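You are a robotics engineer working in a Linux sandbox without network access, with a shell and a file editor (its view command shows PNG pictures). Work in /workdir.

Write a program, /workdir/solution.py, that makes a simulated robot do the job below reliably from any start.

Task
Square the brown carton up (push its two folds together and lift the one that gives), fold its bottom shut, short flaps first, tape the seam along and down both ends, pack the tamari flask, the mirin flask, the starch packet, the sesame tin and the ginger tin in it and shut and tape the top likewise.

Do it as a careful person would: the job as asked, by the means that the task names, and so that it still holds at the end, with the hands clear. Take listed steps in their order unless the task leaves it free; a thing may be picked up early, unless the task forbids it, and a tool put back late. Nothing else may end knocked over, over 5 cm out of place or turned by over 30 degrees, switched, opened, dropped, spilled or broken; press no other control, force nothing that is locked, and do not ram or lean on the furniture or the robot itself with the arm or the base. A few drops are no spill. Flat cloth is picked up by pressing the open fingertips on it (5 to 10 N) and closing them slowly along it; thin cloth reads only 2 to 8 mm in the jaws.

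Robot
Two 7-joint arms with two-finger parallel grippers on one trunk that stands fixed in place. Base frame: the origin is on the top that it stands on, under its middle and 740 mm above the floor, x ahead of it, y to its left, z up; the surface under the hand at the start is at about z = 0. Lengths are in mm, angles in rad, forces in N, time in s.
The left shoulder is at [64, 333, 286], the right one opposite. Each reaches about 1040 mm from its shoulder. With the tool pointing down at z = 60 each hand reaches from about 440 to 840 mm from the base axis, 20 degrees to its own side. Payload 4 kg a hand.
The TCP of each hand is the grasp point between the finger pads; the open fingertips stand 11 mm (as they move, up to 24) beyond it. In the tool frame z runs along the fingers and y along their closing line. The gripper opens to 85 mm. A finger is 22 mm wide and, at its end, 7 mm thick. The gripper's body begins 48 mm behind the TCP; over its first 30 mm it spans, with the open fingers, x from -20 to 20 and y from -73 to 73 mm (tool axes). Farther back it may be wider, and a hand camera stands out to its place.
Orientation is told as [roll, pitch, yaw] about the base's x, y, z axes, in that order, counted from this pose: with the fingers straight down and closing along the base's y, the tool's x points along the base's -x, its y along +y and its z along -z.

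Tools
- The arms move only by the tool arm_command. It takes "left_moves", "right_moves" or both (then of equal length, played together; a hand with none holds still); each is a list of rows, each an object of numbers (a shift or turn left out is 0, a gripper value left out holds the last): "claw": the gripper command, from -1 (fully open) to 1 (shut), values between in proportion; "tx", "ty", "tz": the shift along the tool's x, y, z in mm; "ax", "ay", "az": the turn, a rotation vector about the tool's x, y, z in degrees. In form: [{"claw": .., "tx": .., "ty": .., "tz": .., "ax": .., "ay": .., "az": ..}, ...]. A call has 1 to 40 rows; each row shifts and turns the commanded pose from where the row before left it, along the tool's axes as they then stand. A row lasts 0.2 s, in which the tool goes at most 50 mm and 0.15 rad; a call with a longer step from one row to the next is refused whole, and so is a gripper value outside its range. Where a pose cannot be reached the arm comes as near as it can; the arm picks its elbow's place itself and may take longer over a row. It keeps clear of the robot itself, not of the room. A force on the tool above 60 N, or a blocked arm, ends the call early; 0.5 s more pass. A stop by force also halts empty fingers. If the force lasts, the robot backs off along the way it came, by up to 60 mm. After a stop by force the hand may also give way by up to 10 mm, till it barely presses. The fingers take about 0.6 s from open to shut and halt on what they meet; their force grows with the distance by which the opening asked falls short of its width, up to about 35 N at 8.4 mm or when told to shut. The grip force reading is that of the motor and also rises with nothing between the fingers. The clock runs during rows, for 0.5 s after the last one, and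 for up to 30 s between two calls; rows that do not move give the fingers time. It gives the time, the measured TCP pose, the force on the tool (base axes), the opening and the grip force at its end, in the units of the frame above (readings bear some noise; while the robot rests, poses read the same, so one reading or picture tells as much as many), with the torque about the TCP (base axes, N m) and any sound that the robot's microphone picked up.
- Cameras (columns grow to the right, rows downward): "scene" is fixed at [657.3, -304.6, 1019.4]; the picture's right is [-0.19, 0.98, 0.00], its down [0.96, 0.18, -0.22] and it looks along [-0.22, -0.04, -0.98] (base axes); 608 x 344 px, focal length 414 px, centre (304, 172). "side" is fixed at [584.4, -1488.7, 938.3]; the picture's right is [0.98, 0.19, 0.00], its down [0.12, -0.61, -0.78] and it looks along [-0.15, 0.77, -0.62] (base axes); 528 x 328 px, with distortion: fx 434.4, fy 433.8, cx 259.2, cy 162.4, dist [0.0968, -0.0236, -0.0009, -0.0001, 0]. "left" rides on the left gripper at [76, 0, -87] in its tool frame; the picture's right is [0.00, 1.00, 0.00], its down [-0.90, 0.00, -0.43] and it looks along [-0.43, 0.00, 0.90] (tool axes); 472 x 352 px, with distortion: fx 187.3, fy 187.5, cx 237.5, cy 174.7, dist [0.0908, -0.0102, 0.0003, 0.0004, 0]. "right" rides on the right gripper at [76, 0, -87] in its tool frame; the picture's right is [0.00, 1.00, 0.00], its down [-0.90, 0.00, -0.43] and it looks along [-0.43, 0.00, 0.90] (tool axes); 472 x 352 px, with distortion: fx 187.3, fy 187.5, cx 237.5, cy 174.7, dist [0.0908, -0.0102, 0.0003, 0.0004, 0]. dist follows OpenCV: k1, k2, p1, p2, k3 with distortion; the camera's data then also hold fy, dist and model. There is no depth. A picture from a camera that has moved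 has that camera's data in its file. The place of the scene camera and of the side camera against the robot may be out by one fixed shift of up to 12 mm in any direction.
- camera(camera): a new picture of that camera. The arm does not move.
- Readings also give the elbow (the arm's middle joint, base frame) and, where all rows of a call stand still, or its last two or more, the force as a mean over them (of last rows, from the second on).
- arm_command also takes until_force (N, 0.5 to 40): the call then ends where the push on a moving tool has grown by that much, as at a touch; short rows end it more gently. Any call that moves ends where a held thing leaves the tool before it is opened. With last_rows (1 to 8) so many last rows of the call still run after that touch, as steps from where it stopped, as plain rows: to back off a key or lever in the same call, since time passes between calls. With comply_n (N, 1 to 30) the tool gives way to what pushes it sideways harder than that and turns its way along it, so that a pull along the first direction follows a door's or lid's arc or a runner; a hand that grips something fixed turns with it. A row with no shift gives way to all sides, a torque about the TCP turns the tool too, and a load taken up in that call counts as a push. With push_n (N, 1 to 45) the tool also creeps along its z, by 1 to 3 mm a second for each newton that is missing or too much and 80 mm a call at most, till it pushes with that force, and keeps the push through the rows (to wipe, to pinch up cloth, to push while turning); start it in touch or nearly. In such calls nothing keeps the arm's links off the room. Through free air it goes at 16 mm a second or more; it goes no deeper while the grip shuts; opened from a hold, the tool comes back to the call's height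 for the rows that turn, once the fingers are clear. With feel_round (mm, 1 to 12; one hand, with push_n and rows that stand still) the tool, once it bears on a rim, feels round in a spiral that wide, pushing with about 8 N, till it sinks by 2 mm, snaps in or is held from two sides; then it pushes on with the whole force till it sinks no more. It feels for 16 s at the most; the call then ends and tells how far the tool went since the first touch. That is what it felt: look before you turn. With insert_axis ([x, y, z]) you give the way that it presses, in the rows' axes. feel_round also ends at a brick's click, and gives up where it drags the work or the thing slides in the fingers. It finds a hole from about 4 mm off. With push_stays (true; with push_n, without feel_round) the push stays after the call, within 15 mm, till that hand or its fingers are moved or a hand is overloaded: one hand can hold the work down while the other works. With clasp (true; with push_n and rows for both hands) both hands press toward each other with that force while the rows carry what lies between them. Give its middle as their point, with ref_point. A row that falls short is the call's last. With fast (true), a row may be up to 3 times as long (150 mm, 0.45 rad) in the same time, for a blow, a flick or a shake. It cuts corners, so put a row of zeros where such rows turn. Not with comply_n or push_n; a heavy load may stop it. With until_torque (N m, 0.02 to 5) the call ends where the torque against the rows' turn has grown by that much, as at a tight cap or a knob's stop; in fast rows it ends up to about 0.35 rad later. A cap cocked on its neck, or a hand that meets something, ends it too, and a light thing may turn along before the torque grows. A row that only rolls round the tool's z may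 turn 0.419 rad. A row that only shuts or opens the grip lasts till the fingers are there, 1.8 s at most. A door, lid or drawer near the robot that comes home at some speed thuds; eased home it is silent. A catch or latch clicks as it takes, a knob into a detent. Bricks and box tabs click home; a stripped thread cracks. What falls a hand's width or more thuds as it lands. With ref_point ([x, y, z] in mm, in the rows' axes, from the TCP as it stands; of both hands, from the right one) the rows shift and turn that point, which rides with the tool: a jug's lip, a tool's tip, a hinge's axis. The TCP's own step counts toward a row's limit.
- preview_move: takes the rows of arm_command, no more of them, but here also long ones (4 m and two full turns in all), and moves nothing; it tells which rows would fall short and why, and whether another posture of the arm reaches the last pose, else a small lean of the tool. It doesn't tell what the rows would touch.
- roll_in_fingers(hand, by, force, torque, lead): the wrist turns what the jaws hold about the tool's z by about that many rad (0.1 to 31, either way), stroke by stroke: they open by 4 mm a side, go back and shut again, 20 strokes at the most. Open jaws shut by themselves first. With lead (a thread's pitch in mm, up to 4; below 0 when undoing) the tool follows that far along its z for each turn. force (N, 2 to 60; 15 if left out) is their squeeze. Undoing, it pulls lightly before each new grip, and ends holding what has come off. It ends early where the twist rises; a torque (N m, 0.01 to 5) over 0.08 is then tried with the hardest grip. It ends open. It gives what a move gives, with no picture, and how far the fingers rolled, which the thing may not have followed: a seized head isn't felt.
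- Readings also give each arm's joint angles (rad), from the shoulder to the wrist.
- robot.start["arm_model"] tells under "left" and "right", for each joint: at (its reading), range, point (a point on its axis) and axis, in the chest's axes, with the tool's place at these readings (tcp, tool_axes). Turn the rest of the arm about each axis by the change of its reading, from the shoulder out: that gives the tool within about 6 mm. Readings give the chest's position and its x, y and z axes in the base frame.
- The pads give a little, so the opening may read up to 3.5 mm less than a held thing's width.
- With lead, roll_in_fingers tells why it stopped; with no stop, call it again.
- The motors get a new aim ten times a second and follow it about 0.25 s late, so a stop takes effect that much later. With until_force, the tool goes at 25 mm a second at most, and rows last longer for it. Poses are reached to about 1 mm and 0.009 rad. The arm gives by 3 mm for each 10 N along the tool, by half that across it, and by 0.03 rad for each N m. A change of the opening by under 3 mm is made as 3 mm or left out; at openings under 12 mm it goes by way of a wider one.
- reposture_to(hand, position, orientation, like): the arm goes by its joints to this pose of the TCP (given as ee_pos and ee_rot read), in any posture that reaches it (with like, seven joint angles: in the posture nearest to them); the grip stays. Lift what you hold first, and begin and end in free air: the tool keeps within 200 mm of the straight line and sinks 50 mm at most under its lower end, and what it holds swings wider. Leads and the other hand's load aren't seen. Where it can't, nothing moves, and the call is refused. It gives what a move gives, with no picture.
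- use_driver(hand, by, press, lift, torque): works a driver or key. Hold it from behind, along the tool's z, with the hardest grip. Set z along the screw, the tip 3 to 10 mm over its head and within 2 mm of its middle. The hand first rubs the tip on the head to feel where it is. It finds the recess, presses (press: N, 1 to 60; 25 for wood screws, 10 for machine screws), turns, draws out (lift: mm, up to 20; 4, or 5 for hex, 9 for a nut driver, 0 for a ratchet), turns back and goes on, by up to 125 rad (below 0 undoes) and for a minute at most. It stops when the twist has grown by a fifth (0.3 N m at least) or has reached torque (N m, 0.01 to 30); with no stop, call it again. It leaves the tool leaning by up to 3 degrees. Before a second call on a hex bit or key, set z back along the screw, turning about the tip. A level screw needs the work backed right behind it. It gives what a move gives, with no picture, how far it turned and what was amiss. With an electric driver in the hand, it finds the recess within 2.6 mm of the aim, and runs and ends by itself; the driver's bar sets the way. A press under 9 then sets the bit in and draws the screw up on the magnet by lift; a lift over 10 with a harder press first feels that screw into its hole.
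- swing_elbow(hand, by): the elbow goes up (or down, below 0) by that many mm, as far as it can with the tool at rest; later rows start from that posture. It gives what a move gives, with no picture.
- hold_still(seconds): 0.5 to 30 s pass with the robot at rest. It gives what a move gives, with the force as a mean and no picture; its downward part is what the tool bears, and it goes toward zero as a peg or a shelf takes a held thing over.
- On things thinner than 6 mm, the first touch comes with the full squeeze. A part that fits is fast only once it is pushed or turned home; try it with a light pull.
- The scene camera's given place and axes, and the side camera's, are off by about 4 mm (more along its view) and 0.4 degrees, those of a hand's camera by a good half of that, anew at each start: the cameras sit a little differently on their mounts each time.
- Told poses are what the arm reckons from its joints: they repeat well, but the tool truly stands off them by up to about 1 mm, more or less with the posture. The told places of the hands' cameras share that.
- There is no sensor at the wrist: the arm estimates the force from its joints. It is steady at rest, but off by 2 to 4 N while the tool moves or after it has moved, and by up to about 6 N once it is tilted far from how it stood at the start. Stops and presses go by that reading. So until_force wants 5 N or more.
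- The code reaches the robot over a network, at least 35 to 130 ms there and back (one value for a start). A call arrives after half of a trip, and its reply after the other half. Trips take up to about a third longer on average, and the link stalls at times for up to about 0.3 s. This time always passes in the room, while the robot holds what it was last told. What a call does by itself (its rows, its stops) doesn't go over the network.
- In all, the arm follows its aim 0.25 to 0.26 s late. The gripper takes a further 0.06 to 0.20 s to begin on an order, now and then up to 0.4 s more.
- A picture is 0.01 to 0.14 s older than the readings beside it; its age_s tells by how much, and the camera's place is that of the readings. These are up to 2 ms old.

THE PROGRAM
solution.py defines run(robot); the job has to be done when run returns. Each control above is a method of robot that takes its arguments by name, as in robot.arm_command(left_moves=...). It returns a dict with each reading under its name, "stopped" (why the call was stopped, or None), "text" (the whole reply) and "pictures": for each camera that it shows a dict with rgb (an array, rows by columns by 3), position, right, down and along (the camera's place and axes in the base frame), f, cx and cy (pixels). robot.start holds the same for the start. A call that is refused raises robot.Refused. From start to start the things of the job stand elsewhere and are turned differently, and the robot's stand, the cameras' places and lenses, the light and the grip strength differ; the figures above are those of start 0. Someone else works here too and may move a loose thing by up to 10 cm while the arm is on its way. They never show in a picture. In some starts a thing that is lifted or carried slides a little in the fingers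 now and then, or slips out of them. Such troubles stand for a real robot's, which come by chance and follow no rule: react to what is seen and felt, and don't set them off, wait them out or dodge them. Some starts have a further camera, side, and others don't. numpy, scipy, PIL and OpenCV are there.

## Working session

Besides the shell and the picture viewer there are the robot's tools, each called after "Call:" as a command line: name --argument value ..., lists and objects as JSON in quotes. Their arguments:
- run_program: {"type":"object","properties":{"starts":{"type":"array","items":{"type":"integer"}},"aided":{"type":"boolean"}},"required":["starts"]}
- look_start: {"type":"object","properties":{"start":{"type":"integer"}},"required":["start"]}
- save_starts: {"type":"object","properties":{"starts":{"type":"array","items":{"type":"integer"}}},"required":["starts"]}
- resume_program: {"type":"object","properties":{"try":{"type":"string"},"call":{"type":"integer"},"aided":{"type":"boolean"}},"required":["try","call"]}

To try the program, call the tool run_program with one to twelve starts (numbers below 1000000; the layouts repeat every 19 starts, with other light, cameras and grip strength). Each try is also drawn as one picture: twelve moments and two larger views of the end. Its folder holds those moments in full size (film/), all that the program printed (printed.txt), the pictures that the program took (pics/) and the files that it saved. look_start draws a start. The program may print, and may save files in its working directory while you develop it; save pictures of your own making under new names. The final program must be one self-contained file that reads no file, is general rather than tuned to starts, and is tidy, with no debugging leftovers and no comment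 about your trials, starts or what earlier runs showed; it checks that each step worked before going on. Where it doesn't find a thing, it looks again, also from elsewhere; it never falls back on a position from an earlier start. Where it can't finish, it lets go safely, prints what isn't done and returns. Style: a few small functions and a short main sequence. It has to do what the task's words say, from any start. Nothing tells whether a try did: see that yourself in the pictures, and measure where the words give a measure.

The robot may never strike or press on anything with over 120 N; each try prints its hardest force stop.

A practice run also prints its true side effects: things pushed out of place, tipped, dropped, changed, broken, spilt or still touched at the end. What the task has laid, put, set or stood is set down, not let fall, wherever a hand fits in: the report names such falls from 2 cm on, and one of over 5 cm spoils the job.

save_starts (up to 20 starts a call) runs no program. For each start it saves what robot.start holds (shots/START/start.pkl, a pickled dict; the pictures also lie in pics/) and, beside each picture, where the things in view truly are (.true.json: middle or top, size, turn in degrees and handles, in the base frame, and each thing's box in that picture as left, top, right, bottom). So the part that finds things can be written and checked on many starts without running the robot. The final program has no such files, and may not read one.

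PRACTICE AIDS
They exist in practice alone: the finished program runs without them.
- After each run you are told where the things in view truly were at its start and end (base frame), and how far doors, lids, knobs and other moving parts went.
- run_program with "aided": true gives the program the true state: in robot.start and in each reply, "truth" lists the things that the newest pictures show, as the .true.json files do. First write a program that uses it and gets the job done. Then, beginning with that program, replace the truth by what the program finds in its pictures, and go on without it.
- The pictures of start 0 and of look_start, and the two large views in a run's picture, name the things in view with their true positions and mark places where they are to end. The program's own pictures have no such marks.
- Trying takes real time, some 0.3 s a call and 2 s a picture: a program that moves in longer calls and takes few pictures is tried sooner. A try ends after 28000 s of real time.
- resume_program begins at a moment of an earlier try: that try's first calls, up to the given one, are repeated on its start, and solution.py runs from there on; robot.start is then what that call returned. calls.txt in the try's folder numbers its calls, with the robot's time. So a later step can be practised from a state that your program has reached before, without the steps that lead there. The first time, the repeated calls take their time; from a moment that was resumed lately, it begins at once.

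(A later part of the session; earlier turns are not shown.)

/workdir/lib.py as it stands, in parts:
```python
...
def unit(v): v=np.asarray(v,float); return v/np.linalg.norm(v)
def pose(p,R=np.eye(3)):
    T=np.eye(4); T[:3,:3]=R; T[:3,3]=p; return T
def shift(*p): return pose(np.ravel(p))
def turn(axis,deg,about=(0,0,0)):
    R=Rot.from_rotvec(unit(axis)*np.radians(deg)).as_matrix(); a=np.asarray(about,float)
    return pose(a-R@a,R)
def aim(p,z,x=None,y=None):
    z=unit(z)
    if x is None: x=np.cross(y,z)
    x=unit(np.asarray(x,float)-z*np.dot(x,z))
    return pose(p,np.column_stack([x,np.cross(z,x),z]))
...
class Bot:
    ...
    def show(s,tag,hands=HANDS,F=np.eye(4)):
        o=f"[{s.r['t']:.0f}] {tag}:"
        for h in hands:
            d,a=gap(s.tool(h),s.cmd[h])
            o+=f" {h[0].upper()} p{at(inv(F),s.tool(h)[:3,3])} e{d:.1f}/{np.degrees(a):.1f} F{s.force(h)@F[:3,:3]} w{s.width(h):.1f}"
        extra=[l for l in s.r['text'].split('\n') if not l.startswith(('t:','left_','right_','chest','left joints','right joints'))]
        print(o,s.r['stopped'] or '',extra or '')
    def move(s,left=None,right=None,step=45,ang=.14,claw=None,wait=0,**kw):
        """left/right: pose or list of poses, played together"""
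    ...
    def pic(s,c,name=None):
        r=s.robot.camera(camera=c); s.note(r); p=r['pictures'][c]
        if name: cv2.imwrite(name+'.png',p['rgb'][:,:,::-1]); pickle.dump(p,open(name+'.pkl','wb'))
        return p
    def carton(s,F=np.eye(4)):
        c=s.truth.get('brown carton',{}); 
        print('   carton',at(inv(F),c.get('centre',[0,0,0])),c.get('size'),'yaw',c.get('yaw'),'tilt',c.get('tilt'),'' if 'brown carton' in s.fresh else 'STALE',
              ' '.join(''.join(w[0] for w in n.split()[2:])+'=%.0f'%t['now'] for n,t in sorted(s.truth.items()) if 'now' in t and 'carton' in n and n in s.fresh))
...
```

Call:
run_program --starts '[9]' --aided true

```text
start 9: the program ran to its end; ended at 34 s after 20 calls; force stops 0; side effects: carton right is still touched; carton back is still touched; carton left is still touched; picture: runs/011_start9/film.png
truly, at the start (base frame, mm): brown carton middle [467.0, -435.0, 2.0], turned -39.0 degrees; tamari flask middle [189.0, -460.0, 17.0], turned -4.0 degrees; brown carton inside top [440.0, -467.0, 74.0], turned -39.0 degrees; mirin flask middle [361.0, -193.0, 17.0], turned 130.0 degrees; starch packet middle [309.0, -357.0, 18.0], turned 25.0 degrees; sesame tin middle [455.0, -243.0, 19.0], turned -157.0 degrees; ginger tin middle [366.0, -292.0, 20.0], turned -138.0 degrees; brown carton left bottom flap middle [393.0, -478.0, 8.0], turned to 0.0 degrees (shut 90.0, open 0.0); brown carton front bottom flap middle [414.0, -500.0, 2.0], turned to 0.0 degrees (shut 90.0, open 0.0); brown carton left wall middle [443.0, -416.0, 8.0], turned to 2.0 degrees (shut 90.0, open 0.0); brown carton back bottom flap middle [522.0, -588.0, 11.0], turned to 0.0 degrees (shut 90.0, open 0.0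); brown carton back wall middle [575.0, -523.0, 11.0], turned to 178.0 degrees (shut 90.0, open 0.0); brown carton right bottom flap middle [548.0, -604.0, 4.0], turned to -0.0 degrees (shut 90.0, open 0.0); carton leaflet middle [682.0, -237.0, 133.0], turned -50.0 degrees; brown carton left top flap middle [494.0, -354.0, 8.0], turned to 0.0 degrees (shut 90.0, open 0.0); brown carton front top flap middle [519.0, -369.0, 2.0], turned to 0.0 degrees (shut 90.0, open 0.0)
truly, at the end (base frame, mm): brown carton middle [461.0, -432.0, 4.0], turned -39.0 degrees; tamari flask middle [189.0, -460.0, 17.0], turned -4.0 degrees; brown carton inside top [434.0, -464.0, 75.0], turned -39.0 degrees; mirin flask middle [361.0, -193.0, 17.0], turned 130.0 degrees; starch packet middle [306.0, -359.0, 18.0], turned 24.0 degrees; sesame tin middle [455.0, -243.0, 19.0], turned -157.0 degrees; ginger tin middle [366.0, -292.0, 20.0], turned -138.0 degrees; brown carton left wall middle [438.0, -413.0, 9.0], turned to 2.0 degrees (shut 90.0, open 0.0); brown carton right wall middle [593.0, -539.0, 10.0], turned to 2.0 degrees (shut 90.0, open 0.0); red tape gun middle [639.0, -715.0, 29.0], turned 46.0 degrees; brown carton left bottom flap middle [387.0, -475.0, 9.0], turned to 0.0 degrees (shut 90.0, open 0.0); brown carton back wall middle [570.0, -520.0, 15.0], turned to 178.0 degrees (shut 90.0, open 0.0); brown carton left top flap middle [488.0, -351.0, 9.0], turned to 0.0 degrees (shut 90.0, open 0.0); brown carton right top flap middle [644.0, -477.0, 10.0], turned to -0.0 degrees (shut 90.0, open 0.0); brown carton right bottom flap middle [543.0, -601.0, 10.0], turned to -0.0 degrees (shut 90.0, open 0.0); brown carton front bottom flap middle [408.0, -497.0, 4.0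], turned to 0.0 degrees (shut 90.0, open 0.0)
truly, parts that move: brown carton left bottom flap turns from 90 (shut) to 0 (open) degrees: 0 at the start, 0 to 0 on the way, 0 at the end; brown carton front bottom flap turns from 90 (shut) to 0 (open) degrees: 0 at the start, 0 to 0 on the way, 0 at the end; brown carton left wall turns from 90 (shut) to 0 (open) degrees: 2 at the start, 2 to 2 on the way, 2 at the end; brown carton back bottom flap turns from 90 (shut) to 0 (open) degrees: 0 at the start, 0 to 0 on the way, 0 at the end; brown carton back wall turns from 90 (shut) to 0 (open) degrees: 178 at the start, 178 to 178 on the way, 178 at the end; brown carton right bottom flap turns from 90 (shut) to 0 (open) degrees: -0 at the start, -0 to -0 on the way, -0 at the end; brown carton left top flap turns from 90 (shut) to 0 (open) degrees: 0 at the start, 0 to 0 on the way, 0 at the end; brown carton front top flap turns from 90 (shut) to 0 (open) degrees: 0 at the start, 0 to 0 on the way, 0 at the end
[10] repose: R p[ 669.6 -598.4  124.4] e0.6/0.3 F[-0.8 -0.3  0.8] w0.0  
    want [-0.39, 1.02, 0.08, 0.78, -0.07, 1.34, -0.23] got [-0.39, 1.02, 0.08, 0.77, -0.06, 1.35, -0.24]
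[21] repose: L p[ 359.3 -347.6  113.5] e0.2/0.3 F[ 1.9  0.  -0.1] w0.0  
    want [1.28, 0.9, -0.02, 1.27, 0.71, 0.56, -1.14] got [1.29, 0.9, 0.01, 1.28, 0.66, 0.54, -1.11]
[23] a: L p[-201.7   -0.    29.3] e2.2/0.4 F[0.  1.7 3.8] w0.0 R p[191.1   1.7  28.1] e2.7/0.4 F[-0.8  2.4  3.9] w0.0  
   carton [-69.2  -0.1   2. ] [200.0, 96.0, 4.0] yaw -39.0 tilt 0  bbf=0 btf=0 bw=178 ftf=0 lbf=0 ltf=0 lw=2 rbf=-0
[25] x170: L p[-190.     0.3   27.4] e0.4/0.3 F[-0.4  2.   0.9] w0.0 R p[181.    0.2  26.3] e0.3/0.3 F[3.2 0.2 0.3] w0.0  
   carton [-70.6   0.    2. ] [200.0, 96.0, 4.0] yaw -39.0 tilt 0  bbf=0 btf=0 bw=178 ftf=0 lbf=0 ltf=0 lw=2 rbf=-0
[26] x166: L p[-185.8    0.2   27.5] e0.3/0.3 F[-3.1  2.   1.7] w0.0 R p[177.1  -0.1  26.5] e0.5/0.4 F[4.  1.1 2.3] w0.0  
   carton [-74.2  -0.3   2. ] [200.0, 96.0, 4.0] yaw -39.0 tilt 0  bbf=0 btf=0 bw=178 ftf=0 lbf=0 ltf=0 lw=2 rbf=-0
[28] x163: L p[-184.2   -0.6   28.8] e2.1/0.4 F[-6.4  3.1  3.9] w0.0 R p[176.4  -0.1  27.5] e2.9/0.7 F[6.4 0.  1.8] w0.0  
   carton [-74.2  -0.3   2. ] [200.0, 96.0, 4.0] yaw -39.0 tilt 0  bbf=0 btf=0 bw=178 fbf=0 lbf=0 ltf=0 lw=2 rbf=-0
[29] x160: L p[-183.6   -1.6   29.1] e4.4/0.3 F[-10.7   3.3   5.9] w0.0 R p[176.4  -0.7  28.1] e5.9/0.9 F[10.7  0.   1.6] w0.0  
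   carton [-74.9  -1.    2. ] [200.0, 96.0, 4.0] yaw -39.0 tilt 0  bbf=0 btf=0 bw=178 fbf=0 lbf=0 ltf=0 lw=2 rbf=-0
[31] x157: L p[-182.5   -1.7   29.6] e6.4/0.5 F[-14.6   3.5   7.8] w0.0 R p[175.8  -1.5  29.6] e8.7/1.3 F[15.2 -0.7  1.3] w0.0  
   carton [-74.9  -1.    3. ] [200.0, 96.0, 4.0] yaw -39.0 tilt 1  btf=0 bw=178 fbf=0 ftf=0 lbf=0 ltf=0 lw=2 rbf=-0
[32] x154: L p[-180.6   -2.7   31. ] e8.2/0.7 F[-17.2   2.8   8.9] w0.0 R p[175.6  -1.   31.4] e12.0/1.6 F[18.5 -0.5  0.4] w0.0  
   carton [-74.9  -1.    3. ] [200.0, 96.0, 4.0] yaw -39.0 tilt 1  btf=0 bw=178 fbf=0 ftf=0 lbf=0 ltf=0 lw=2 rbf=-0
[34] x150: L p[-179.    -3.8   32. ] e11.0/1.0 F[-21.1   3.1  11.4] w0.0 R p[174.6  -1.6  33.5] e15.6/2.2 F[24.2 -0.3  1.4] w0.0  
   carton [-75.7  -1.6   4. ] [200.0, 96.0, 4.0] yaw -39.0 tilt 1  btf=0 bw=178 fbf=0 ftf=0 lbf=0 ltf=0 lw=2 rbf=-0
```

```bash
cd /workdir; cat > solution.py <<'EOF'
import sys; sys.path.insert(0,'/workdir')
from lib import *
def finger(p,d,lean):
    """closed fingers; leading tip edge at p, pushing along horizontal d, leaning back"""
    d=unit(d); a=np.radians(lean)
    return aim(p,d*np.sin(a)-Z*np.cos(a),x=d)@shift(-11,0,-24)
def run(robot):
    b=Bot(robot); C=pose([440,-467,0])@turn(Z,-39)@shift(70,42,0)
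    L=lambda x,z=14: C@finger([x,0,z],X,35)
    R=lambda x,z=2: C@finger([x,0,z],-X,0)@shift(11,0,0)@turn(Z,180)@shift(11,0,0)
    def st(tag): b.show(tag,F=C); b.pic('side',tag); b.carton(C)
    b.cmd={'left':L(-147),'right':R(150)}
    for x,z in ((150,12),(150,25),(146,25),(142,25),(138,25),(134,25),(130,25),(126,25)):
        b.move(L(-x+3),R(x,z),step=3,wait=2); st(f'x{x}')
        if b.r['stopped']: break
EOF
```

```text
(no output)
```

Call:
resume_program --try "011_start9" --call 20 --aided true

```text
start 9: the program ran to its end; ended at 46 s after 16 calls; force stops 0; side effects: carton right is still touched; carton left is still touched; picture: runs/012_start9/film.png
truly, at the start (base frame, mm): brown carton middle [467.0, -435.0, 2.0], turned -39.0 degrees; tamari flask middle [189.0, -460.0, 17.0], turned -4.0 degrees; brown carton inside top [440.0, -467.0, 74.0], turned -39.0 degrees; mirin flask middle [361.0, -193.0, 17.0], turned 130.0 degrees; starch packet middle [309.0, -357.0, 18.0], turned 25.0 degrees; sesame tin middle [455.0, -243.0, 19.0], turned -157.0 degrees; ginger tin middle [366.0, -292.0, 20.0], turned -138.0 degrees; brown carton left bottom flap middle [393.0, -478.0, 8.0], turned to 0.0 degrees (shut 90.0, open 0.0); brown carton front bottom flap middle [414.0, -500.0, 2.0], turned to 0.0 degrees (shut 90.0, open 0.0); brown carton left wall middle [443.0, -416.0, 8.0], turned to 2.0 degrees (shut 90.0, open 0.0); brown carton back bottom flap middle [522.0, -588.0, 11.0], turned to 0.0 degrees (shut 90.0, open 0.0); brown carton back wall middle [575.0, -523.0, 11.0], turned to 178.0 degrees (shut 90.0, open 0.0); brown carton right bottom flap middle [548.0, -604.0, 4.0], turned to -0.0 degrees (shut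 90.0, open 0.0); carton leaflet middle [682.0, -237.0, 133.0], turned -50.0 degrees; brown carton left top flap middle [494.0, -354.0, 8.0], turned to 0.0 degrees (shut 90.0, open 0.0); brown carton front top flap middle [519.0, -369.0, 2.0], turned to 0.0 degrees (shut 90.0, open 0.0)
truly, at the end (base frame, mm): brown carton middle [437.0, -412.0, 8.0], turned -39.0 degrees; tamari flask middle [189.0, -460.0, 17.0], turned -4.0 degrees; brown carton inside top [407.0, -442.0, 80.0], turned -39.0 degrees; mirin flask middle [361.0, -193.0, 17.0], turned 130.0 degrees; starch packet middle [305.0, -358.0, 18.0], turned 25.0 degrees; sesame tin middle [455.0, -243.0, 19.0], turned -157.0 degrees; ginger tin middle [366.0, -292.0, 20.0], turned -138.0 degrees; brown carton left wall middle [414.0, -393.0, 13.0], turned to 2.0 degrees (shut 90.0, open 0.0); brown carton left bottom flap middle [363.0, -455.0, 13.0], turned to 0.0 degrees (shut 90.0, open 0.0); brown carton right wall middle [569.0, -519.0, 22.0], turned to 2.0 degrees (shut 90.0, open 0.0); brown carton left top flap middle [464.0, -331.0, 13.0], turned to 0.0 degrees (shut 90.0, open 0.0); brown carton front bottom flap middle [384.0, -477.0, 8.0], turned to 0.1 degrees (shut 90.0, open 0.0); brown carton front top flap middle [490.0, -347.0, 8.0], turned to 0.0 degrees (shut 90.0, open 0.0); brown carton back wall middle [545.0, -500.0, 26.0], turned to 178.0 degrees (shut 90.0, open 0.0); brown carton right top flap middle [619.0, -457.0, 22.0], turned to -0.0 degrees (shut 90.0, open 0.0); brown carton right bottom flap middle [519.0, -581.0, 22.0], turned to -0.0 degrees (shut 90.0, open 0.0)
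truly, parts that move: brown carton left bottom flap turns from 90 (shut) to 0 (open) degrees: 0 at the start, 0 to 0 on the way, 0 at the end; brown carton front bottom flap turns from 90 (shut) to 0 (open) degrees: 0 at the start, 0 to 0.1 on the way, 0.1 at the end; brown carton left wall turns from 90 (shut) to 0 (open) degrees: 2 at the start, 2 to 2 on the way, 2 at the end; brown carton back bottom flap turns from 90 (shut) to 0 (open) degrees: 0 at the start, 0 to 0 on the way, 0 at the end; brown carton back wall turns from 90 (shut) to 0 (open) degrees: 178 at the start, 178 to 178 on the way, 178 at the end; brown carton right bottom flap turns from 90 (shut) to 0 (open) degrees: -0 at the start, -0 to -0 on the way, -0 at the end; brown carton left top flap turns from 90 (shut) to 0 (open) degrees: 0 at the start, 0 to 0 on the way, 0 at the end; brown carton front top flap turns from 90 (shut) to 0 (open) degrees: 0 at the start, 0 to 0 on the way, 0 at the end
[35] x150: L p[-179.5   -4.    32. ] e11.5/1.1 F[-21.3   3.3  11.2] w0.0 R p[174.   -1.4  43. ] e14.8/2.1 F[21.4  2.7  0.6] w0.0  
   carton [-75.7  -1.6   7. ] [200.0, 96.0, 4.0] yaw -39.0 tilt 3  bw=178 fbf=0 ftf=0 lbf=0 ltf=0 lw=2 rbf=-0 rw=2
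[38] x150: L p[-180.    -4.7   32.1] e12.2/1.1 F[-21.7   2.8  11.3] w0.0 R p[172.6  -1.9  55.6] e13.5/2.0 F[20.5 -2.   1. ] w0.0  
   carton [-76.5  -2.2  10. ] [200.0, 96.0, 4.0] yaw -39.0 tilt 5  bw=178 fbf=0 ftf=0 lbf=0 ltf=0 lw=2 rbf=-0 rw=2
[39] x146: L p[-165.6   -1.8   35.7] e8.5/0.5 F[-8.   0.8  9.9] w0.0 R p[160.   -0.4  50.2] e3.2/0.5 F[ 6.8  0.7 -1. ] w0.0  
   carton [-89.8  -0.1   8. ] [200.0, 96.0, 4.0] yaw -39.0 tilt 4  bw=178 fbf=0 ftf=0 lbf=0 ltf=0 lw=2 rbf=-0 rw=2
[40] x142: L p[-162.9   -2.9   36.1] e9.3/0.5 F[-8.2  1.5 10.1] w0.0 R p[158.6  -1.1  50.7] e6.0/0.8 F[ 9.8  1.2 -0.5] w0.0  
   carton [-92.   -0.6   8. ] [200.0, 96.0, 4.0] yaw -39.0 tilt 4  bw=178 fbf=0 ftf=0 lbf=0 ltf=0 lw=2 rbf=-0 rw=2
[42] x138: L p[-159.    -3.5   37.1] e10.4/0.6 F[-8.5  1.5 11.1] w0.0 R p[155.3  -0.8  51.2] e6.7/1.0 F[12.2  0.9 -0.4] w0.0  
   carton [-94.8  -0.3   9. ] [200.0, 96.0, 4.0] yaw -39.0 tilt 4  bw=178 fbf=0 ftf=0 lbf=0 ltf=0 lw=2 rbf=-0 rw=2
[43] x134: L p[-154.9   -3.9   37.7] e11.1/0.7 F[-9.3  1.8 11.3] w0.0 R p[151.1  -0.5  50.4] e6.3/1.0 F[11.1 -0.  -2.1] w0.0  
   carton [-99.1  -1.3   8. ] [200.0, 96.0, 4.0] yaw -39.0 tilt 4  bw=178 fbf=0 ftf=0 lbf=0 ltf=0 lw=2 rbf=-0 rw=2
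[45] x130: L p[-151.    -3.9   38.6] e12.0/0.7 F[-9.1  1.1 11.4] w0.0 R p[147.   -1.   50.1] e6.2/0.9 F[12.7  0.2 -2.2] w0.0  
   carton [-103.4   -0.8    8. ] [200.0, 96.0, 4.0] yaw -39.0 tilt 4  bw=178 fbf=0 ftf=0 lbf=0 ltf=0 lw=2 rbf=-0 rw=2
[46] x126: L p[-147.    -4.3   39.3] e12.8/0.7 F[-9.1  1.  12.8] w0.0 R p[143.7  -0.8  50.1] e6.9/1.0 F[14.4  0.2 -1.6] w0.0  
   carton [-106.9   -1.1    8. ] [200.0, 96.0, 4.0] yaw -39.0 tilt 4  bw=178 fbf=0 ftf=0 lbf=0 ltf=0 lw=2 rbf=-0 rw=2
```

```bash
cd /workdir; cat > solution.py <<'EOF'
import sys; sys.path.insert(0,'/workdir')
from lib import *
def finger(p,d,lean,cam=1):
    """closed fingers; leading tip edge at p, pushing along horizontal d, leaning back"""
    d=unit(d); a=np.radians(lean)
    return aim(p,d*np.sin(a)-Z*np.cos(a),x=d)@shift(-11,0,-24)@turn(Z,0 if cam>0 else 180)
def run(robot):
    b=Bot(robot); C=pose([440,-467,0])@turn(Z,-39)@shift(70,42,0)
    L=lambda x,z=3: C@finger([x,0,z],X,10)
    R=lambda x,z=0: C@finger([x,0,z],-X,0,-1)
    def st(tag): b.show(tag,F=C); b.pic('side',tag); b.carton(C)
    b.move(L(-178,60),R(178,60),step=20)
    b.move(L(-178),R(178),step=10,wait=3); st('a')
    for x in (168,163,158,153,148,143,138):
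        b.move(L(-x,3),R(x,-(168-x)*.2),step=3,wait=2); st(f'x{x}')
        if b.r['stopped']: break
EOF
cat runs/011_start9/calls.txt | head -6
```

```text
1 1.4 s arm_command
2 2.8 s arm_command
3 10.1 s reposture_to
4 21.2 s reposture_to
5 22.7 s arm_command
6 22.8 s camera
```

Call:
resume_program --try "011_start9" --call 4 --aided true

```text
start 9: the program crashed; ended at 35 s after 16 calls; force stops 0; side effects: carton is still touched; carton right is still touched; carton back is still touched; carton left is still touched; picture: runs/013_start9/film.png
truly, at the start (base frame, mm): brown carton middle [467.0, -435.0, 2.0], turned -39.0 degrees; tamari flask middle [189.0, -460.0, 17.0], turned -4.0 degrees; brown carton inside top [440.0, -467.0, 74.0], turned -39.0 degrees; mirin flask middle [361.0, -193.0, 17.0], turned 130.0 degrees; starch packet middle [309.0, -357.0, 18.0], turned 25.0 degrees; sesame tin middle [455.0, -243.0, 19.0], turned -157.0 degrees; ginger tin middle [366.0, -292.0, 20.0], turned -138.0 degrees; brown carton left bottom flap middle [393.0, -478.0, 8.0], turned to 0.0 degrees (shut 90.0, open 0.0); brown carton front bottom flap middle [414.0, -500.0, 2.0], turned to 0.0 degrees (shut 90.0, open 0.0); brown carton left wall middle [443.0, -416.0, 8.0], turned to 2.0 degrees (shut 90.0, open 0.0); brown carton back bottom flap middle [522.0, -588.0, 11.0], turned to 0.0 degrees (shut 90.0, open 0.0); brown carton back wall middle [575.0, -523.0, 11.0], turned to 178.0 degrees (shut 90.0, open 0.0); brown carton right bottom flap middle [548.0, -604.0, 4.0], turned to -0.0 degrees (shut 90.0, open 0.0); carton leaflet middle [682.0, -237.0, 133.0], turned -50.0 degrees; brown carton left top flap middle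 [494.0, -354.0, 8.0], turned to 0.0 degrees (shut 90.0, open 0.0); brown carton front top flap middle [519.0, -369.0, 2.0], turned to 0.0 degrees (shut 90.0, open 0.0)
truly, at the end (base frame, mm): brown carton middle [466.0, -438.0, 3.0], turned -38.0 degrees; tamari flask middle [189.0, -460.0, 17.0], turned -4.0 degrees; brown carton inside top [439.0, -470.0, 75.0], turned -38.0 degrees; mirin flask middle [361.0, -193.0, 17.0], turned 130.0 degrees; starch packet middle [309.0, -357.0, 18.0], turned 25.0 degrees; sesame tin middle [455.0, -243.0, 19.0], turned -157.0 degrees; ginger tin middle [366.0, -292.0, 20.0], turned -138.0 degrees; brown carton right wall middle [599.0, -543.0, 8.0], turned to 2.1 degrees (shut 90.0, open 0.0); brown carton left wall middle [442.0, -419.0, 9.0], turned to 2.1 degrees (shut 90.0, open 0.0); red tape gun middle [639.0, -716.0, 29.0], turned 46.0 degrees; brown carton back wall middle [575.0, -524.0, 14.0], turned to 178.0 degrees (shut 90.0, open 0.0); brown carton right top flap middle [649.0, -480.0, 8.0], turned to -0.0 degrees (shut 90.0, open 0.0); brown carton right bottom flap middle [549.0, -606.0, 8.0], turned to -0.0 degrees (shut 90.0, open 0.0); brown carton left top flap middle [492.0, -356.0, 9.0], turned to 0.0 degrees (shut 90.0, open 0.0); brown carton left bottom flap middle [392.0, -481.0, 9.0], turned to 0.0 degrees (shut 90.0, open 0.0); brown carton back top flap middle [627.0, -459.0, 14.0], turned to 0.0 degrees (shut 90.0, open 0.0)
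truly, parts that move: brown carton left bottom flap turns from 90 (shut) to 0 (open) degrees: 0 at the start, 0 to 0 on the way, 0 at the end; brown carton front bottom flap turns from 90 (shut) to 0 (open) degrees: 0 at the start, 0 to 0 on the way, 0 at the end; brown carton left wall turns from 90 (shut) to 0 (open) degrees: 2 at the start, 2 to 2.1 on the way, 2.1 at the end; brown carton back bottom flap turns from 90 (shut) to 0 (open) degrees: 0 at the start, 0 to 0 on the way, 0 at the end; brown carton back wall turns from 90 (shut) to 0 (open) degrees: 178 at the start, 178 to 178 on the way, 178 at the end; brown carton right bottom flap turns from 90 (shut) to 0 (open) degrees: -0 at the start, -0 to -0 on the way, -0 at the end; brown carton left top flap turns from 90 (shut) to 0 (open) degrees: 0 at the start, 0 to 0 on the way, 0 at the end; brown carton front top flap turns from 90 (shut) to 0 (open) degrees: 0 at the start, 0 to 0 on the way, 0 at the end
L p[-184.8   -0.1   25.4] e2.0/0.6 F[-5.9  2.5  4.8] w0.0 R p[180.7  -0.3  23.6] e1.8/0.4 F[4.2 0.5 0.1] w0.0  
   carton [-70.6   0.    2. ] [200.0, 96.0, 4.0] yaw -39.0 tilt 0  bbf=0 btf=0 bw=178 ftf=0 lbf=0 ltf=0 lw=2 rbf=-0
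[28] x163: L p[-184.1   -0.7   25.4] e6.2/0.9 F[-14.1   4.7   7.7] w0.0 R p[180.9  -1.1  26.8] e7.9/1.1 F[12.2  0.5  1. ] w0.0  
   carton [-69.9  -0.8   3. ] [200.0, 96.0, 4.0] yaw -39.0 tilt 0  bbf=0 btf=0 bw=178 fbf=0 lbf=0 ltf=0 lw=2 rbf=-0
[30] x158: L p[-182.6   -2.7   25.4] e10.0/1.5 F[-22.6   5.9  11. ] w0.0 R p[181.5  -2.3  27.7] e13.9/1.9 F[21.7 -0.7  0.3] w0.0  
   carton [-68.7  -2.3   3. ] [200.0, 96.0, 4.0] yaw -39.0 tilt 1  bbf=0 btf=0 bw=178 fbf=0 lbf=0 ltf=0 lw=2 rbf=-0
[32] x153: L p[-182.2   -3.9   25.8] e14.7/2.0 F[-29.9   6.2  13.1] w0.0 R p[181.5  -2.9  30.1] e19.9/2.7 F[28.6 -1.3 -0.5] w0.0  
   carton [-68.8  -3.7   3. ] [200.0, 96.0, 4.0] yaw -39.0 tilt 1  bbf=0 btf=0 bw=178 fbf=0 lbf=0 ltf=0 lw=2 rbf=-0
[33] x148: L p[-181.8   -4.2   26. ] e19.3/2.9 F[-30.3   3.6  13.8] w0.0 R p[181.5  -2.2  29.8] e24.6/3.6 F[30.5 -1.1  2. ] w0.0  
   carton [-68.8  -3.7   3. ] [200.0, 96.0, 4.0] yaw -39.0 tilt 1  bbf=0 btf=0 bw=178 fbf=0 lbf=0 ltf=0 lw=2 rbf=-0
[34] x143: L p[-181.7   -4.2   26. ] e24.1/3.0 F[-31.    2.3  13.7] w0.0 R p[181.4  -1.1  29.1] e29.2/4.3 F[30.2  0.   3. ] w0.0  
   carton [-68.   -3.1   3. ] [200.0, 96.0, 4.0] yaw -38.0 tilt 1  bbf=0 btf=0 bw=178 ftf=0 lbf=0 ltf=0 lw=2 rbf=-0
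[35] SHORT: L p[ 377.  -367.3   26. ] e0.0/0.0 F[-22.6  21.1  13.7] w0.0 R p[ 661.2 -593.1   28.9] e0.0/0.0 F[ 23.8 -18.7   3. ] w0.0  ['left hand out of reach, approached as far as the arm can: row 1 (row 1: joint 4 at its end (1 is at the shoulder); short by 5.0 mm and 0.0 rad)']
[[1.17, 1.5, -0.29, 0.04, 0.36, 1.51, -0.49], [-0.38, 1.03, 0.08, 1.08, -0.07, 0.94, -0.23]]
Traceback (most recent call last):
  File "solution.py", line 15, in run
    b.move(L(-x,3),R(x,-(168-x)*.2),step=3,wait=2); st(f'x{x}')
    ~~~~~~^^^^^^^^^^^^^^^^^^^^^^^^^^^^^^^^^^^^^^^^
  File "/workdir/lib.py", line 108, in move
    s.show('SHORT'); print([s.q(h).round(2).tolist() for h in seq]); raise RuntimeError('short')
                                                                     ^^^^^^^^^^^^^^^^^^^^^^^^^^^
RuntimeError: short
```

```bash
cd /workdir; ls; cat lib.py; cat util.py; cat mont.py; cat solution.py
```

```text
__pycache__
lib.py
mont.py
pics
runs
shots
solution.py
start0
util.py
v
"""development helpers"""
import numpy as np, cv2, time, pickle, os
from scipy.spatial.transform import Rotation as Rot
np.set_printoptions(precision=1,suppress=True,linewidth=200)
R0=np.diag([-1.,1,-1]); X,Y,Z=np.eye(3)
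HANDS=('left','right')
def unit(v): v=np.asarray(v,float); return v/np.linalg.norm(v)
def pose(p,R=np.eye(3)):
    T=np.eye(4); T[:3,:3]=R; T[:3,3]=p; return T
def shift(*p): return pose(np.ravel(p))
def turn(axis,deg,about=(0,0,0)):
    R=Rot.from_rotvec(unit(axis)*np.radians(deg)).as_matrix(); a=np.asarray(about,float)
    return pose(a-R@a,R)
def aim(p,z,x=None,y=None):
    z=unit(z)
    if x is None: x=np.cross(y,z)
    x=unit(np.asarray(x,float)-z*np.dot(x,z))
    return pose(p,np.column_stack([x,np.cross(z,x),z]))
inv=np.linalg.inv
def at(T,p): return np.asarray(p,float)@T[:3,:3].T+T[:3,3]
def blend(A,B,s):
    rv=Rot.from_matrix(A[:3,:3].T@B[:3,:3]).as_rotvec()
    return pose(A[:3,3]+s*(B[:3,3]-A[:3,3]),A[:3,:3]@Rot.from_rotvec(rv*s).as_matrix())
def gap(A,B): return np.linalg.norm(A[:3,3]-B[:3,3]), Rot.from_matrix(A[:3,:3].T@B[:3,:3]).magnitude()
def claw_for(w): return float(np.clip(1-2*w/85,-1,1))
TABLE=turn(Z,-45)

class Arm:
    def __init__(s,m,chest=(0,0,286)):
        s.q0=np.array(m['at']); s.rng=np.array(m['range']); s.pt=np.array(m['point'])+chest; s.ax=np.array([unit(a) for a in m['axis']])
        s.T0=aim(np.array(m['tcp'])+chest,m['tool_axes'][2],m['tool_axes'][0])
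        s.K=[np.array([[0,-a[2],a[1]],[a[2],0,-a[0]],[-a[1],a[0],0]]) for a in s.ax]
    def fk(s,q):
        R=np.eye(3); t=np.zeros(3); P=[];A=[]
        for i in range(7):
            P.append(R@s.pt[i]+t); A.append(R@s.ax[i]); d=q[i]-s.q0[i]; K=s.K[i]
            Ri=np.eye(3)+np.sin(d)*K+(1-np.cos(d))*K@K
            t=t+R@(s.pt[i]-Ri@s.pt[i]); R=R@Ri
        return pose(t,R)@s.T0,np.array(P),np.array(A)
    def ik(s,T,q,n=60,rest=None):
        q=np.array(q,float)
        for _ in range(n):
            F,P,A=s.fk(q)
            e=np.r_[(T[:3,3]-F[:3,3])/300,Rot.from_matrix(T[:3,:3]@F[:3,:3].T).as_rotvec()]
            if np.abs(e).max()<1e-3: return q,True
            J=np.vstack([np.cross(A,F[:3,3]-P).T/300,A.T])
            free=np.ones(7)
            for k in range(2):
                Jw=J*free
                d=Jw.T@np.linalg.solve(Jw@Jw.T+1e-3*np.eye(6),e)
                d*=min(1,.4/np.abs(d).max())
                hit=((q+d<s.rng[:,0]+.03)&(d<0))|((q+d>s.rng[:,1]-.03)&(d>0))
                if not hit.any(): break
                free=free*~hit
            q=np.clip(q+d,s.rng[:,0]+.03,s.rng[:,1]-.03)
        return q,False

class Bot:
    def __init__(s,robot):
        s.robot=robot; s.r=robot.start; s.truth={}; s.note(robot.start)
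        s.cmd={h:s.tool(h) for h in HANDS}
        m=robot.start.get('arm_model') or pickle.load(open('/workdir/shots/0/start.pkl','rb'))['arm_model']
        s.arm={h:Arm(m[h]) for h in HANDS}
    def note(s,r):
        for t in r.get('truth',[]): s.truth[t['name']]=t
        s.fresh={t['name'] for t in r.get('truth',[])}
    def tool(s,h): return pose(s.r[h+'_ee_pos'],Rot.from_euler('xyz',s.r[h+'_ee_rot']).as_matrix()@R0)
    def q(s,h): return np.array(s.r[h+'_joint angles'])
    def force(s,h): return np.array(s.r[h+'_force'])
    def width(s,h): return s.r[h+'_gripper_width']
    def show(s,tag,hands=HANDS,F=np.eye(4)):
        o=f"[{s.r['t']:.0f}] {tag}:"
        for h in hands:
            d,a=gap(s.tool(h),s.cmd[h])
            o+=f" {h[0].upper()} p{at(inv(F),s.tool(h)[:3,3])} e{d:.1f}/{np.degrees(a):.1f} F{s.force(h)@F[:3,:3]} w{s.width(h):.1f}"
        extra=[l for l in s.r['text'].split('\n') if not l.startswith(('t:','left_','right_','chest','left joints','right joints'))]
        print(o,s.r['stopped'] or '',extra or '')
    def move(s,left=None,right=None,step=45,ang=.14,claw=None,wait=0,**kw):
        """left/right: pose or list of poses, played together"""
        paths={h:(p if isinstance(p,list) else [p]) for h,p in zip(HANDS,(left,right)) if p is not None}
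        n=max(len(p) for p in paths.values())
        for p in paths.values(): p+= [p[-1]]*(n-len(p))
        seq={h:[s.cmd[h]] for h in paths}
        for i in range(n):
            k=1
            for h in paths:
                d,a=gap(seq[h][-1],paths[h][i]); k=max(k,int(np.ceil(d/step)),int(np.ceil(a/ang)))
            for h in paths:
                A=seq[h][-1]; seq[h]+=[blend(A,paths[h][i],(j+1)/k) for j in range(k)]
        for h in seq: seq[h]+=[seq[h][-1]]*wait
        N=len(seq[h])-1
        for a in range(0,N,40):
            b=min(N,a+40); args={}
            for h in seq:
                rows=[]
                for A,B in zip(seq[h][a:b],seq[h][a+1:b+1]):
                    D=inv(A)@B; v=np.r_[D[:3,3],np.degrees(Rot.from_matrix(D[:3,:3]).as_rotvec())]
                    rows.append(dict(zip(('tx','ty','tz','ax','ay','az'),map(float,v))))
                if claw and h in claw: rows[0]['claw']=claw_for(claw[h])
                args[h+'_moves']=rows
            s.r=s.robot.arm_command(**args,**kw); s.note(s.r)
            for h in seq: s.cmd[h]=seq[h][b]
            if s.r['stopped'] or any(k in kw for k in ('push_n','comply_n')):
                for h in seq: s.cmd[h]=s.tool(h)
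            if s.r['stopped']: return False
            if 'out of reach' in s.r['text']:
                for h in seq: s.cmd[h]=s.tool(h)
                s.show('SHORT'); print([s.q(h).round(2).tolist() for h in seq]); raise RuntimeError('short')
        return True
    def go(s,h,T,w=None,**kw): return s.move(**{h:T},claw=None if w is None else {h:w},**kw)
    def grip(s,h,w): return s.go(h,s.cmd[h],w)
    def repose(s,h,T,like=None):
        kw={} if like is None else {'like':[float(a) for a in like]}
        s.r=s.robot.reposture_to(hand=h,position=[float(a) for a in T[:3,3]],orientation=[float(a) for a in Rot.from_matrix(T[:3,:3]@R0).as_euler('xyz')],**kw)
        s.cmd[h]=T if not s.r['stopped'] else s.tool(h)
    def pic(s,c,name=None):
        r=s.robot.camera(camera=c); s.note(r); p=r['pictures'][c]
        if name: cv2.imwrite(name+'.png',p['rgb'][:,:,::-1]); pickle.dump(p,open(name+'.pkl','wb'))
        return p
    def carton(s,F=np.eye(4)):
        c=s.truth.get('brown carton',{}); 
        print('   carton',at(inv(F),c.get('centre',[0,0,0])),c.get('size'),'yaw',c.get('yaw'),'tilt',c.get('tilt'),'' if 'brown carton' in s.fresh else 'STALE',
              ' '.join(''.join(w[0] for w in n.split()[2:])+'=%.0f'%t['now'] for n,t in sorted(s.truth.items()) if 'now' in t and 'carton' in n and n in s.fresh))
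    def posture(s,h,T,q7=None):
        """elbow-up posture for a pose, by IK from a few seeds"""
        A=s.arm[h]; d=T[:3,3]-300*T[:3,2]-A.pt[1]; head=np.arctan2(d[1],d[0])
        best=None
        for q5 in (0,1.5,-1.5):
          for q6 in (1.2,-1.):
            for k in ((-2,0,2) if q7 is None else (q7,)):
                q,ok=A.ik(T,[head*(1 if h=='right' else -1),.6,0,1.4,q5,q6,k])
                c=abs(q[2])*2+abs(q[4])*.5+abs(q[6])*.2
                if ok and (best is None or c<best[0]): best=(c,q)
        return None if best is None else best[1]
    def to(s,h,T,q7=None):
        q=s.posture(h,T,q7); s.repose(h,T,q); s.show('repose',[h]); print('    want',None if q is None else q.round(2).tolist(),'got',s.q(h).round(2).tolist())
CAM=pose([76,0,-87],np.array([[0,1,0],[-.902,0,-.431],[-.431,0,.902]]).T)
def look(eye,target,down):
    """tool pose that puts the hand camera at eye, looking at target, picture's down near 'down'"""
    return aim(eye,np.array(target,float)-eye,y=down)@inv(CAM)
def tip(w): return 24-57*(1-np.sqrt(1-((w/2-5)/57)**2))
def flat_frame(b):
    c=b.truth['brown carton inside']
    return pose([*c['top'][:2],0])@turn(Z,c['yaw'])@shift(70,42,0)
import pickle, json, cv2, numpy as np
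def start(s): return pickle.load(open(f'/workdir/shots/{s}/start.pkl','rb'))
def truth(s):
    T={}
    for c in ('scene','side','left','right'):
        try:
            for t in json.load(open(f'/workdir/shots/{s}/pics/000_{c}.true.json'))['things']: T[t['name']]=t
        except FileNotFoundError: pass
    return T
def project(p,P):
    P=np.asarray(P,float)-np.asarray(p['position'])
    z=P@np.asarray(p['along']); z=np.where(z<1,np.nan,z)
    x=P@np.asarray(p['right'])/z; y=P@np.asarray(p['down'])/z
    if 'dist' in p:
        k1,k2,p1,p2,k3=p['dist']; r=x*x+y*y
        bad=r>4
        g=1+k1*r+k2*r*r+k3*r**3
        x,y=x*g+2*p1*x*y+p2*(r+2*x*x), y*g+p1*(r+2*y*y)+2*p2*x*y
        x=np.where(bad,np.nan,x)
    return np.stack([p['f']*x+p['cx'],p.get('fy',p['f'])*y+p['cy']],-1)
def ortho(p,x0,x1,y0,y1,z=0,res=2):
    xs=np.arange(x1,x0,-res); ys=np.arange(y1,y0,-res)
    X,Y=np.meshgrid(xs,ys,indexing='ij')
    uv=np.nan_to_num(project(p,np.stack([X,Y,np.full_like(X,z)],-1)),nan=-10).astype(np.float32)
    return cv2.remap(p['rgb'],uv[...,0],uv[...,1],cv2.INTER_CUBIC)
def loadpic(path):
    p=json.load(open(path.replace('.png','.json'))); p['rgb']=cv2.imread(path)[:,:,::-1].copy(); return p
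def rect(p,T,x0,x1,y0,y1,res=1,z=0):
    """plane z of frame T, x to the right, y up"""
    xs=np.arange(x0,x1,res); ys=np.arange(y1,y0,-res)
    Xg,Yg=np.meshgrid(xs,ys)
    P=np.stack([Xg,Yg,np.full_like(Xg,z,dtype=float)],-1)@T[:3,:3].T+T[:3,3]
    uv=np.nan_to_num(project(p,P),nan=-10).astype(np.float32)
    return cv2.remap(p['rgb'],uv[...,0],uv[...,1],cv2.INTER_CUBIC)[:,:,::-1].copy()
def grid(im,x0,x1,y0,y1,res,step=20):
    o=im.copy()
    for x in np.arange(np.ceil(x0/step)*step,x1,step):
        c=int(round((x-x0)/res)); cv2.line(o,(c,0),(c,im.shape[0]),(0,255,0),1)
    for y in np.arange(np.ceil(y0/step)*step,y1,step):
        r=int(round((y1-y)/res)); cv2.line(o,(0,r),(im.shape[1],r),(0,255,0),1)
    im=cv2.addWeighted(im,.7,o,.3,0)
    for x in np.arange(np.ceil(x0/step)*step,x1,step): cv2.putText(im,'%d'%x,(int((x-x0)/res),10),0,.35,(255,0,0),1)
    for y in np.arange(np.ceil(y0/step)*step,y1,step): cv2.putText(im,'%d'%y,(0,int((y1-y)/res)),0,.35,(255,0,0),1)
    return im
def pk(path): return pickle.load(open(path,'rb'))
import sys, cv2, numpy as np
# usage: mont.py out scale cols files...
out,k,cols=sys.argv[1],float(sys.argv[2]),int(sys.argv[3])
ims=[]
for f in sys.argv[4:]:
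    box=None
    if ':' in f: f,b=f.split(':'); box=list(map(int,b.split(',')))
    im=cv2.imread(f)
    if box: im=im[box[1]:box[3],box[0]:box[2]]
    im=cv2.resize(im,None,fx=k,fy=k,interpolation=cv2.INTER_CUBIC if k>=1 else cv2.INTER_AREA)
    cv2.putText(im,f.split('/')[-1][:-4],(3,14),0,.5,(0,255,0),1); ims.append(im)
H=max(i.shape[0] for i in ims); W=max(i.shape[1] for i in ims)
ims=[cv2.copyMakeBorder(i,0,H-i.shape[0],0,W-i.shape[1],0) for i in ims]
while len(ims)%cols: ims.append(np.zeros_like(ims[0]))
cv2.imwrite(out,np.vstack([np.hstack(ims[i:i+cols]) for i in range(0,len(ims),cols)]))
import sys; sys.path.insert(0,'/workdir')
from lib import *
def finger(p,d,lean,cam=1):
    """closed fingers; leading tip edge at p, pushing along horizontal d, leaning back"""
    d=unit(d); a=np.radians(lean)
    return aim(p,d*np.sin(a)-Z*np.cos(a),x=d)@shift(-11,0,-24)@turn(Z,0 if cam>0 else 180)
def run(robot):
    b=Bot(robot); C=pose([440,-467,0])@turn(Z,-39)@shift(70,42,0)
    L=lambda x,z=3: C@finger([x,0,z],X,10)
    R=lambda x,z=0: C@finger([x,0,z],-X,0,-1)
    def st(tag): b.show(tag,F=C); b.pic('side',tag); b.carton(C)
    b.move(L(-178,60),R(178,60),step=20)
    b.move(L(-178),R(178),step=10,wait=3); st('a')
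    for x in (168,163,158,153,148,143,138):
        b.move(L(-x,3),R(x,-(168-x)*.2),step=3,wait=2); st(f'x{x}')
        if b.r['stopped']: break
```

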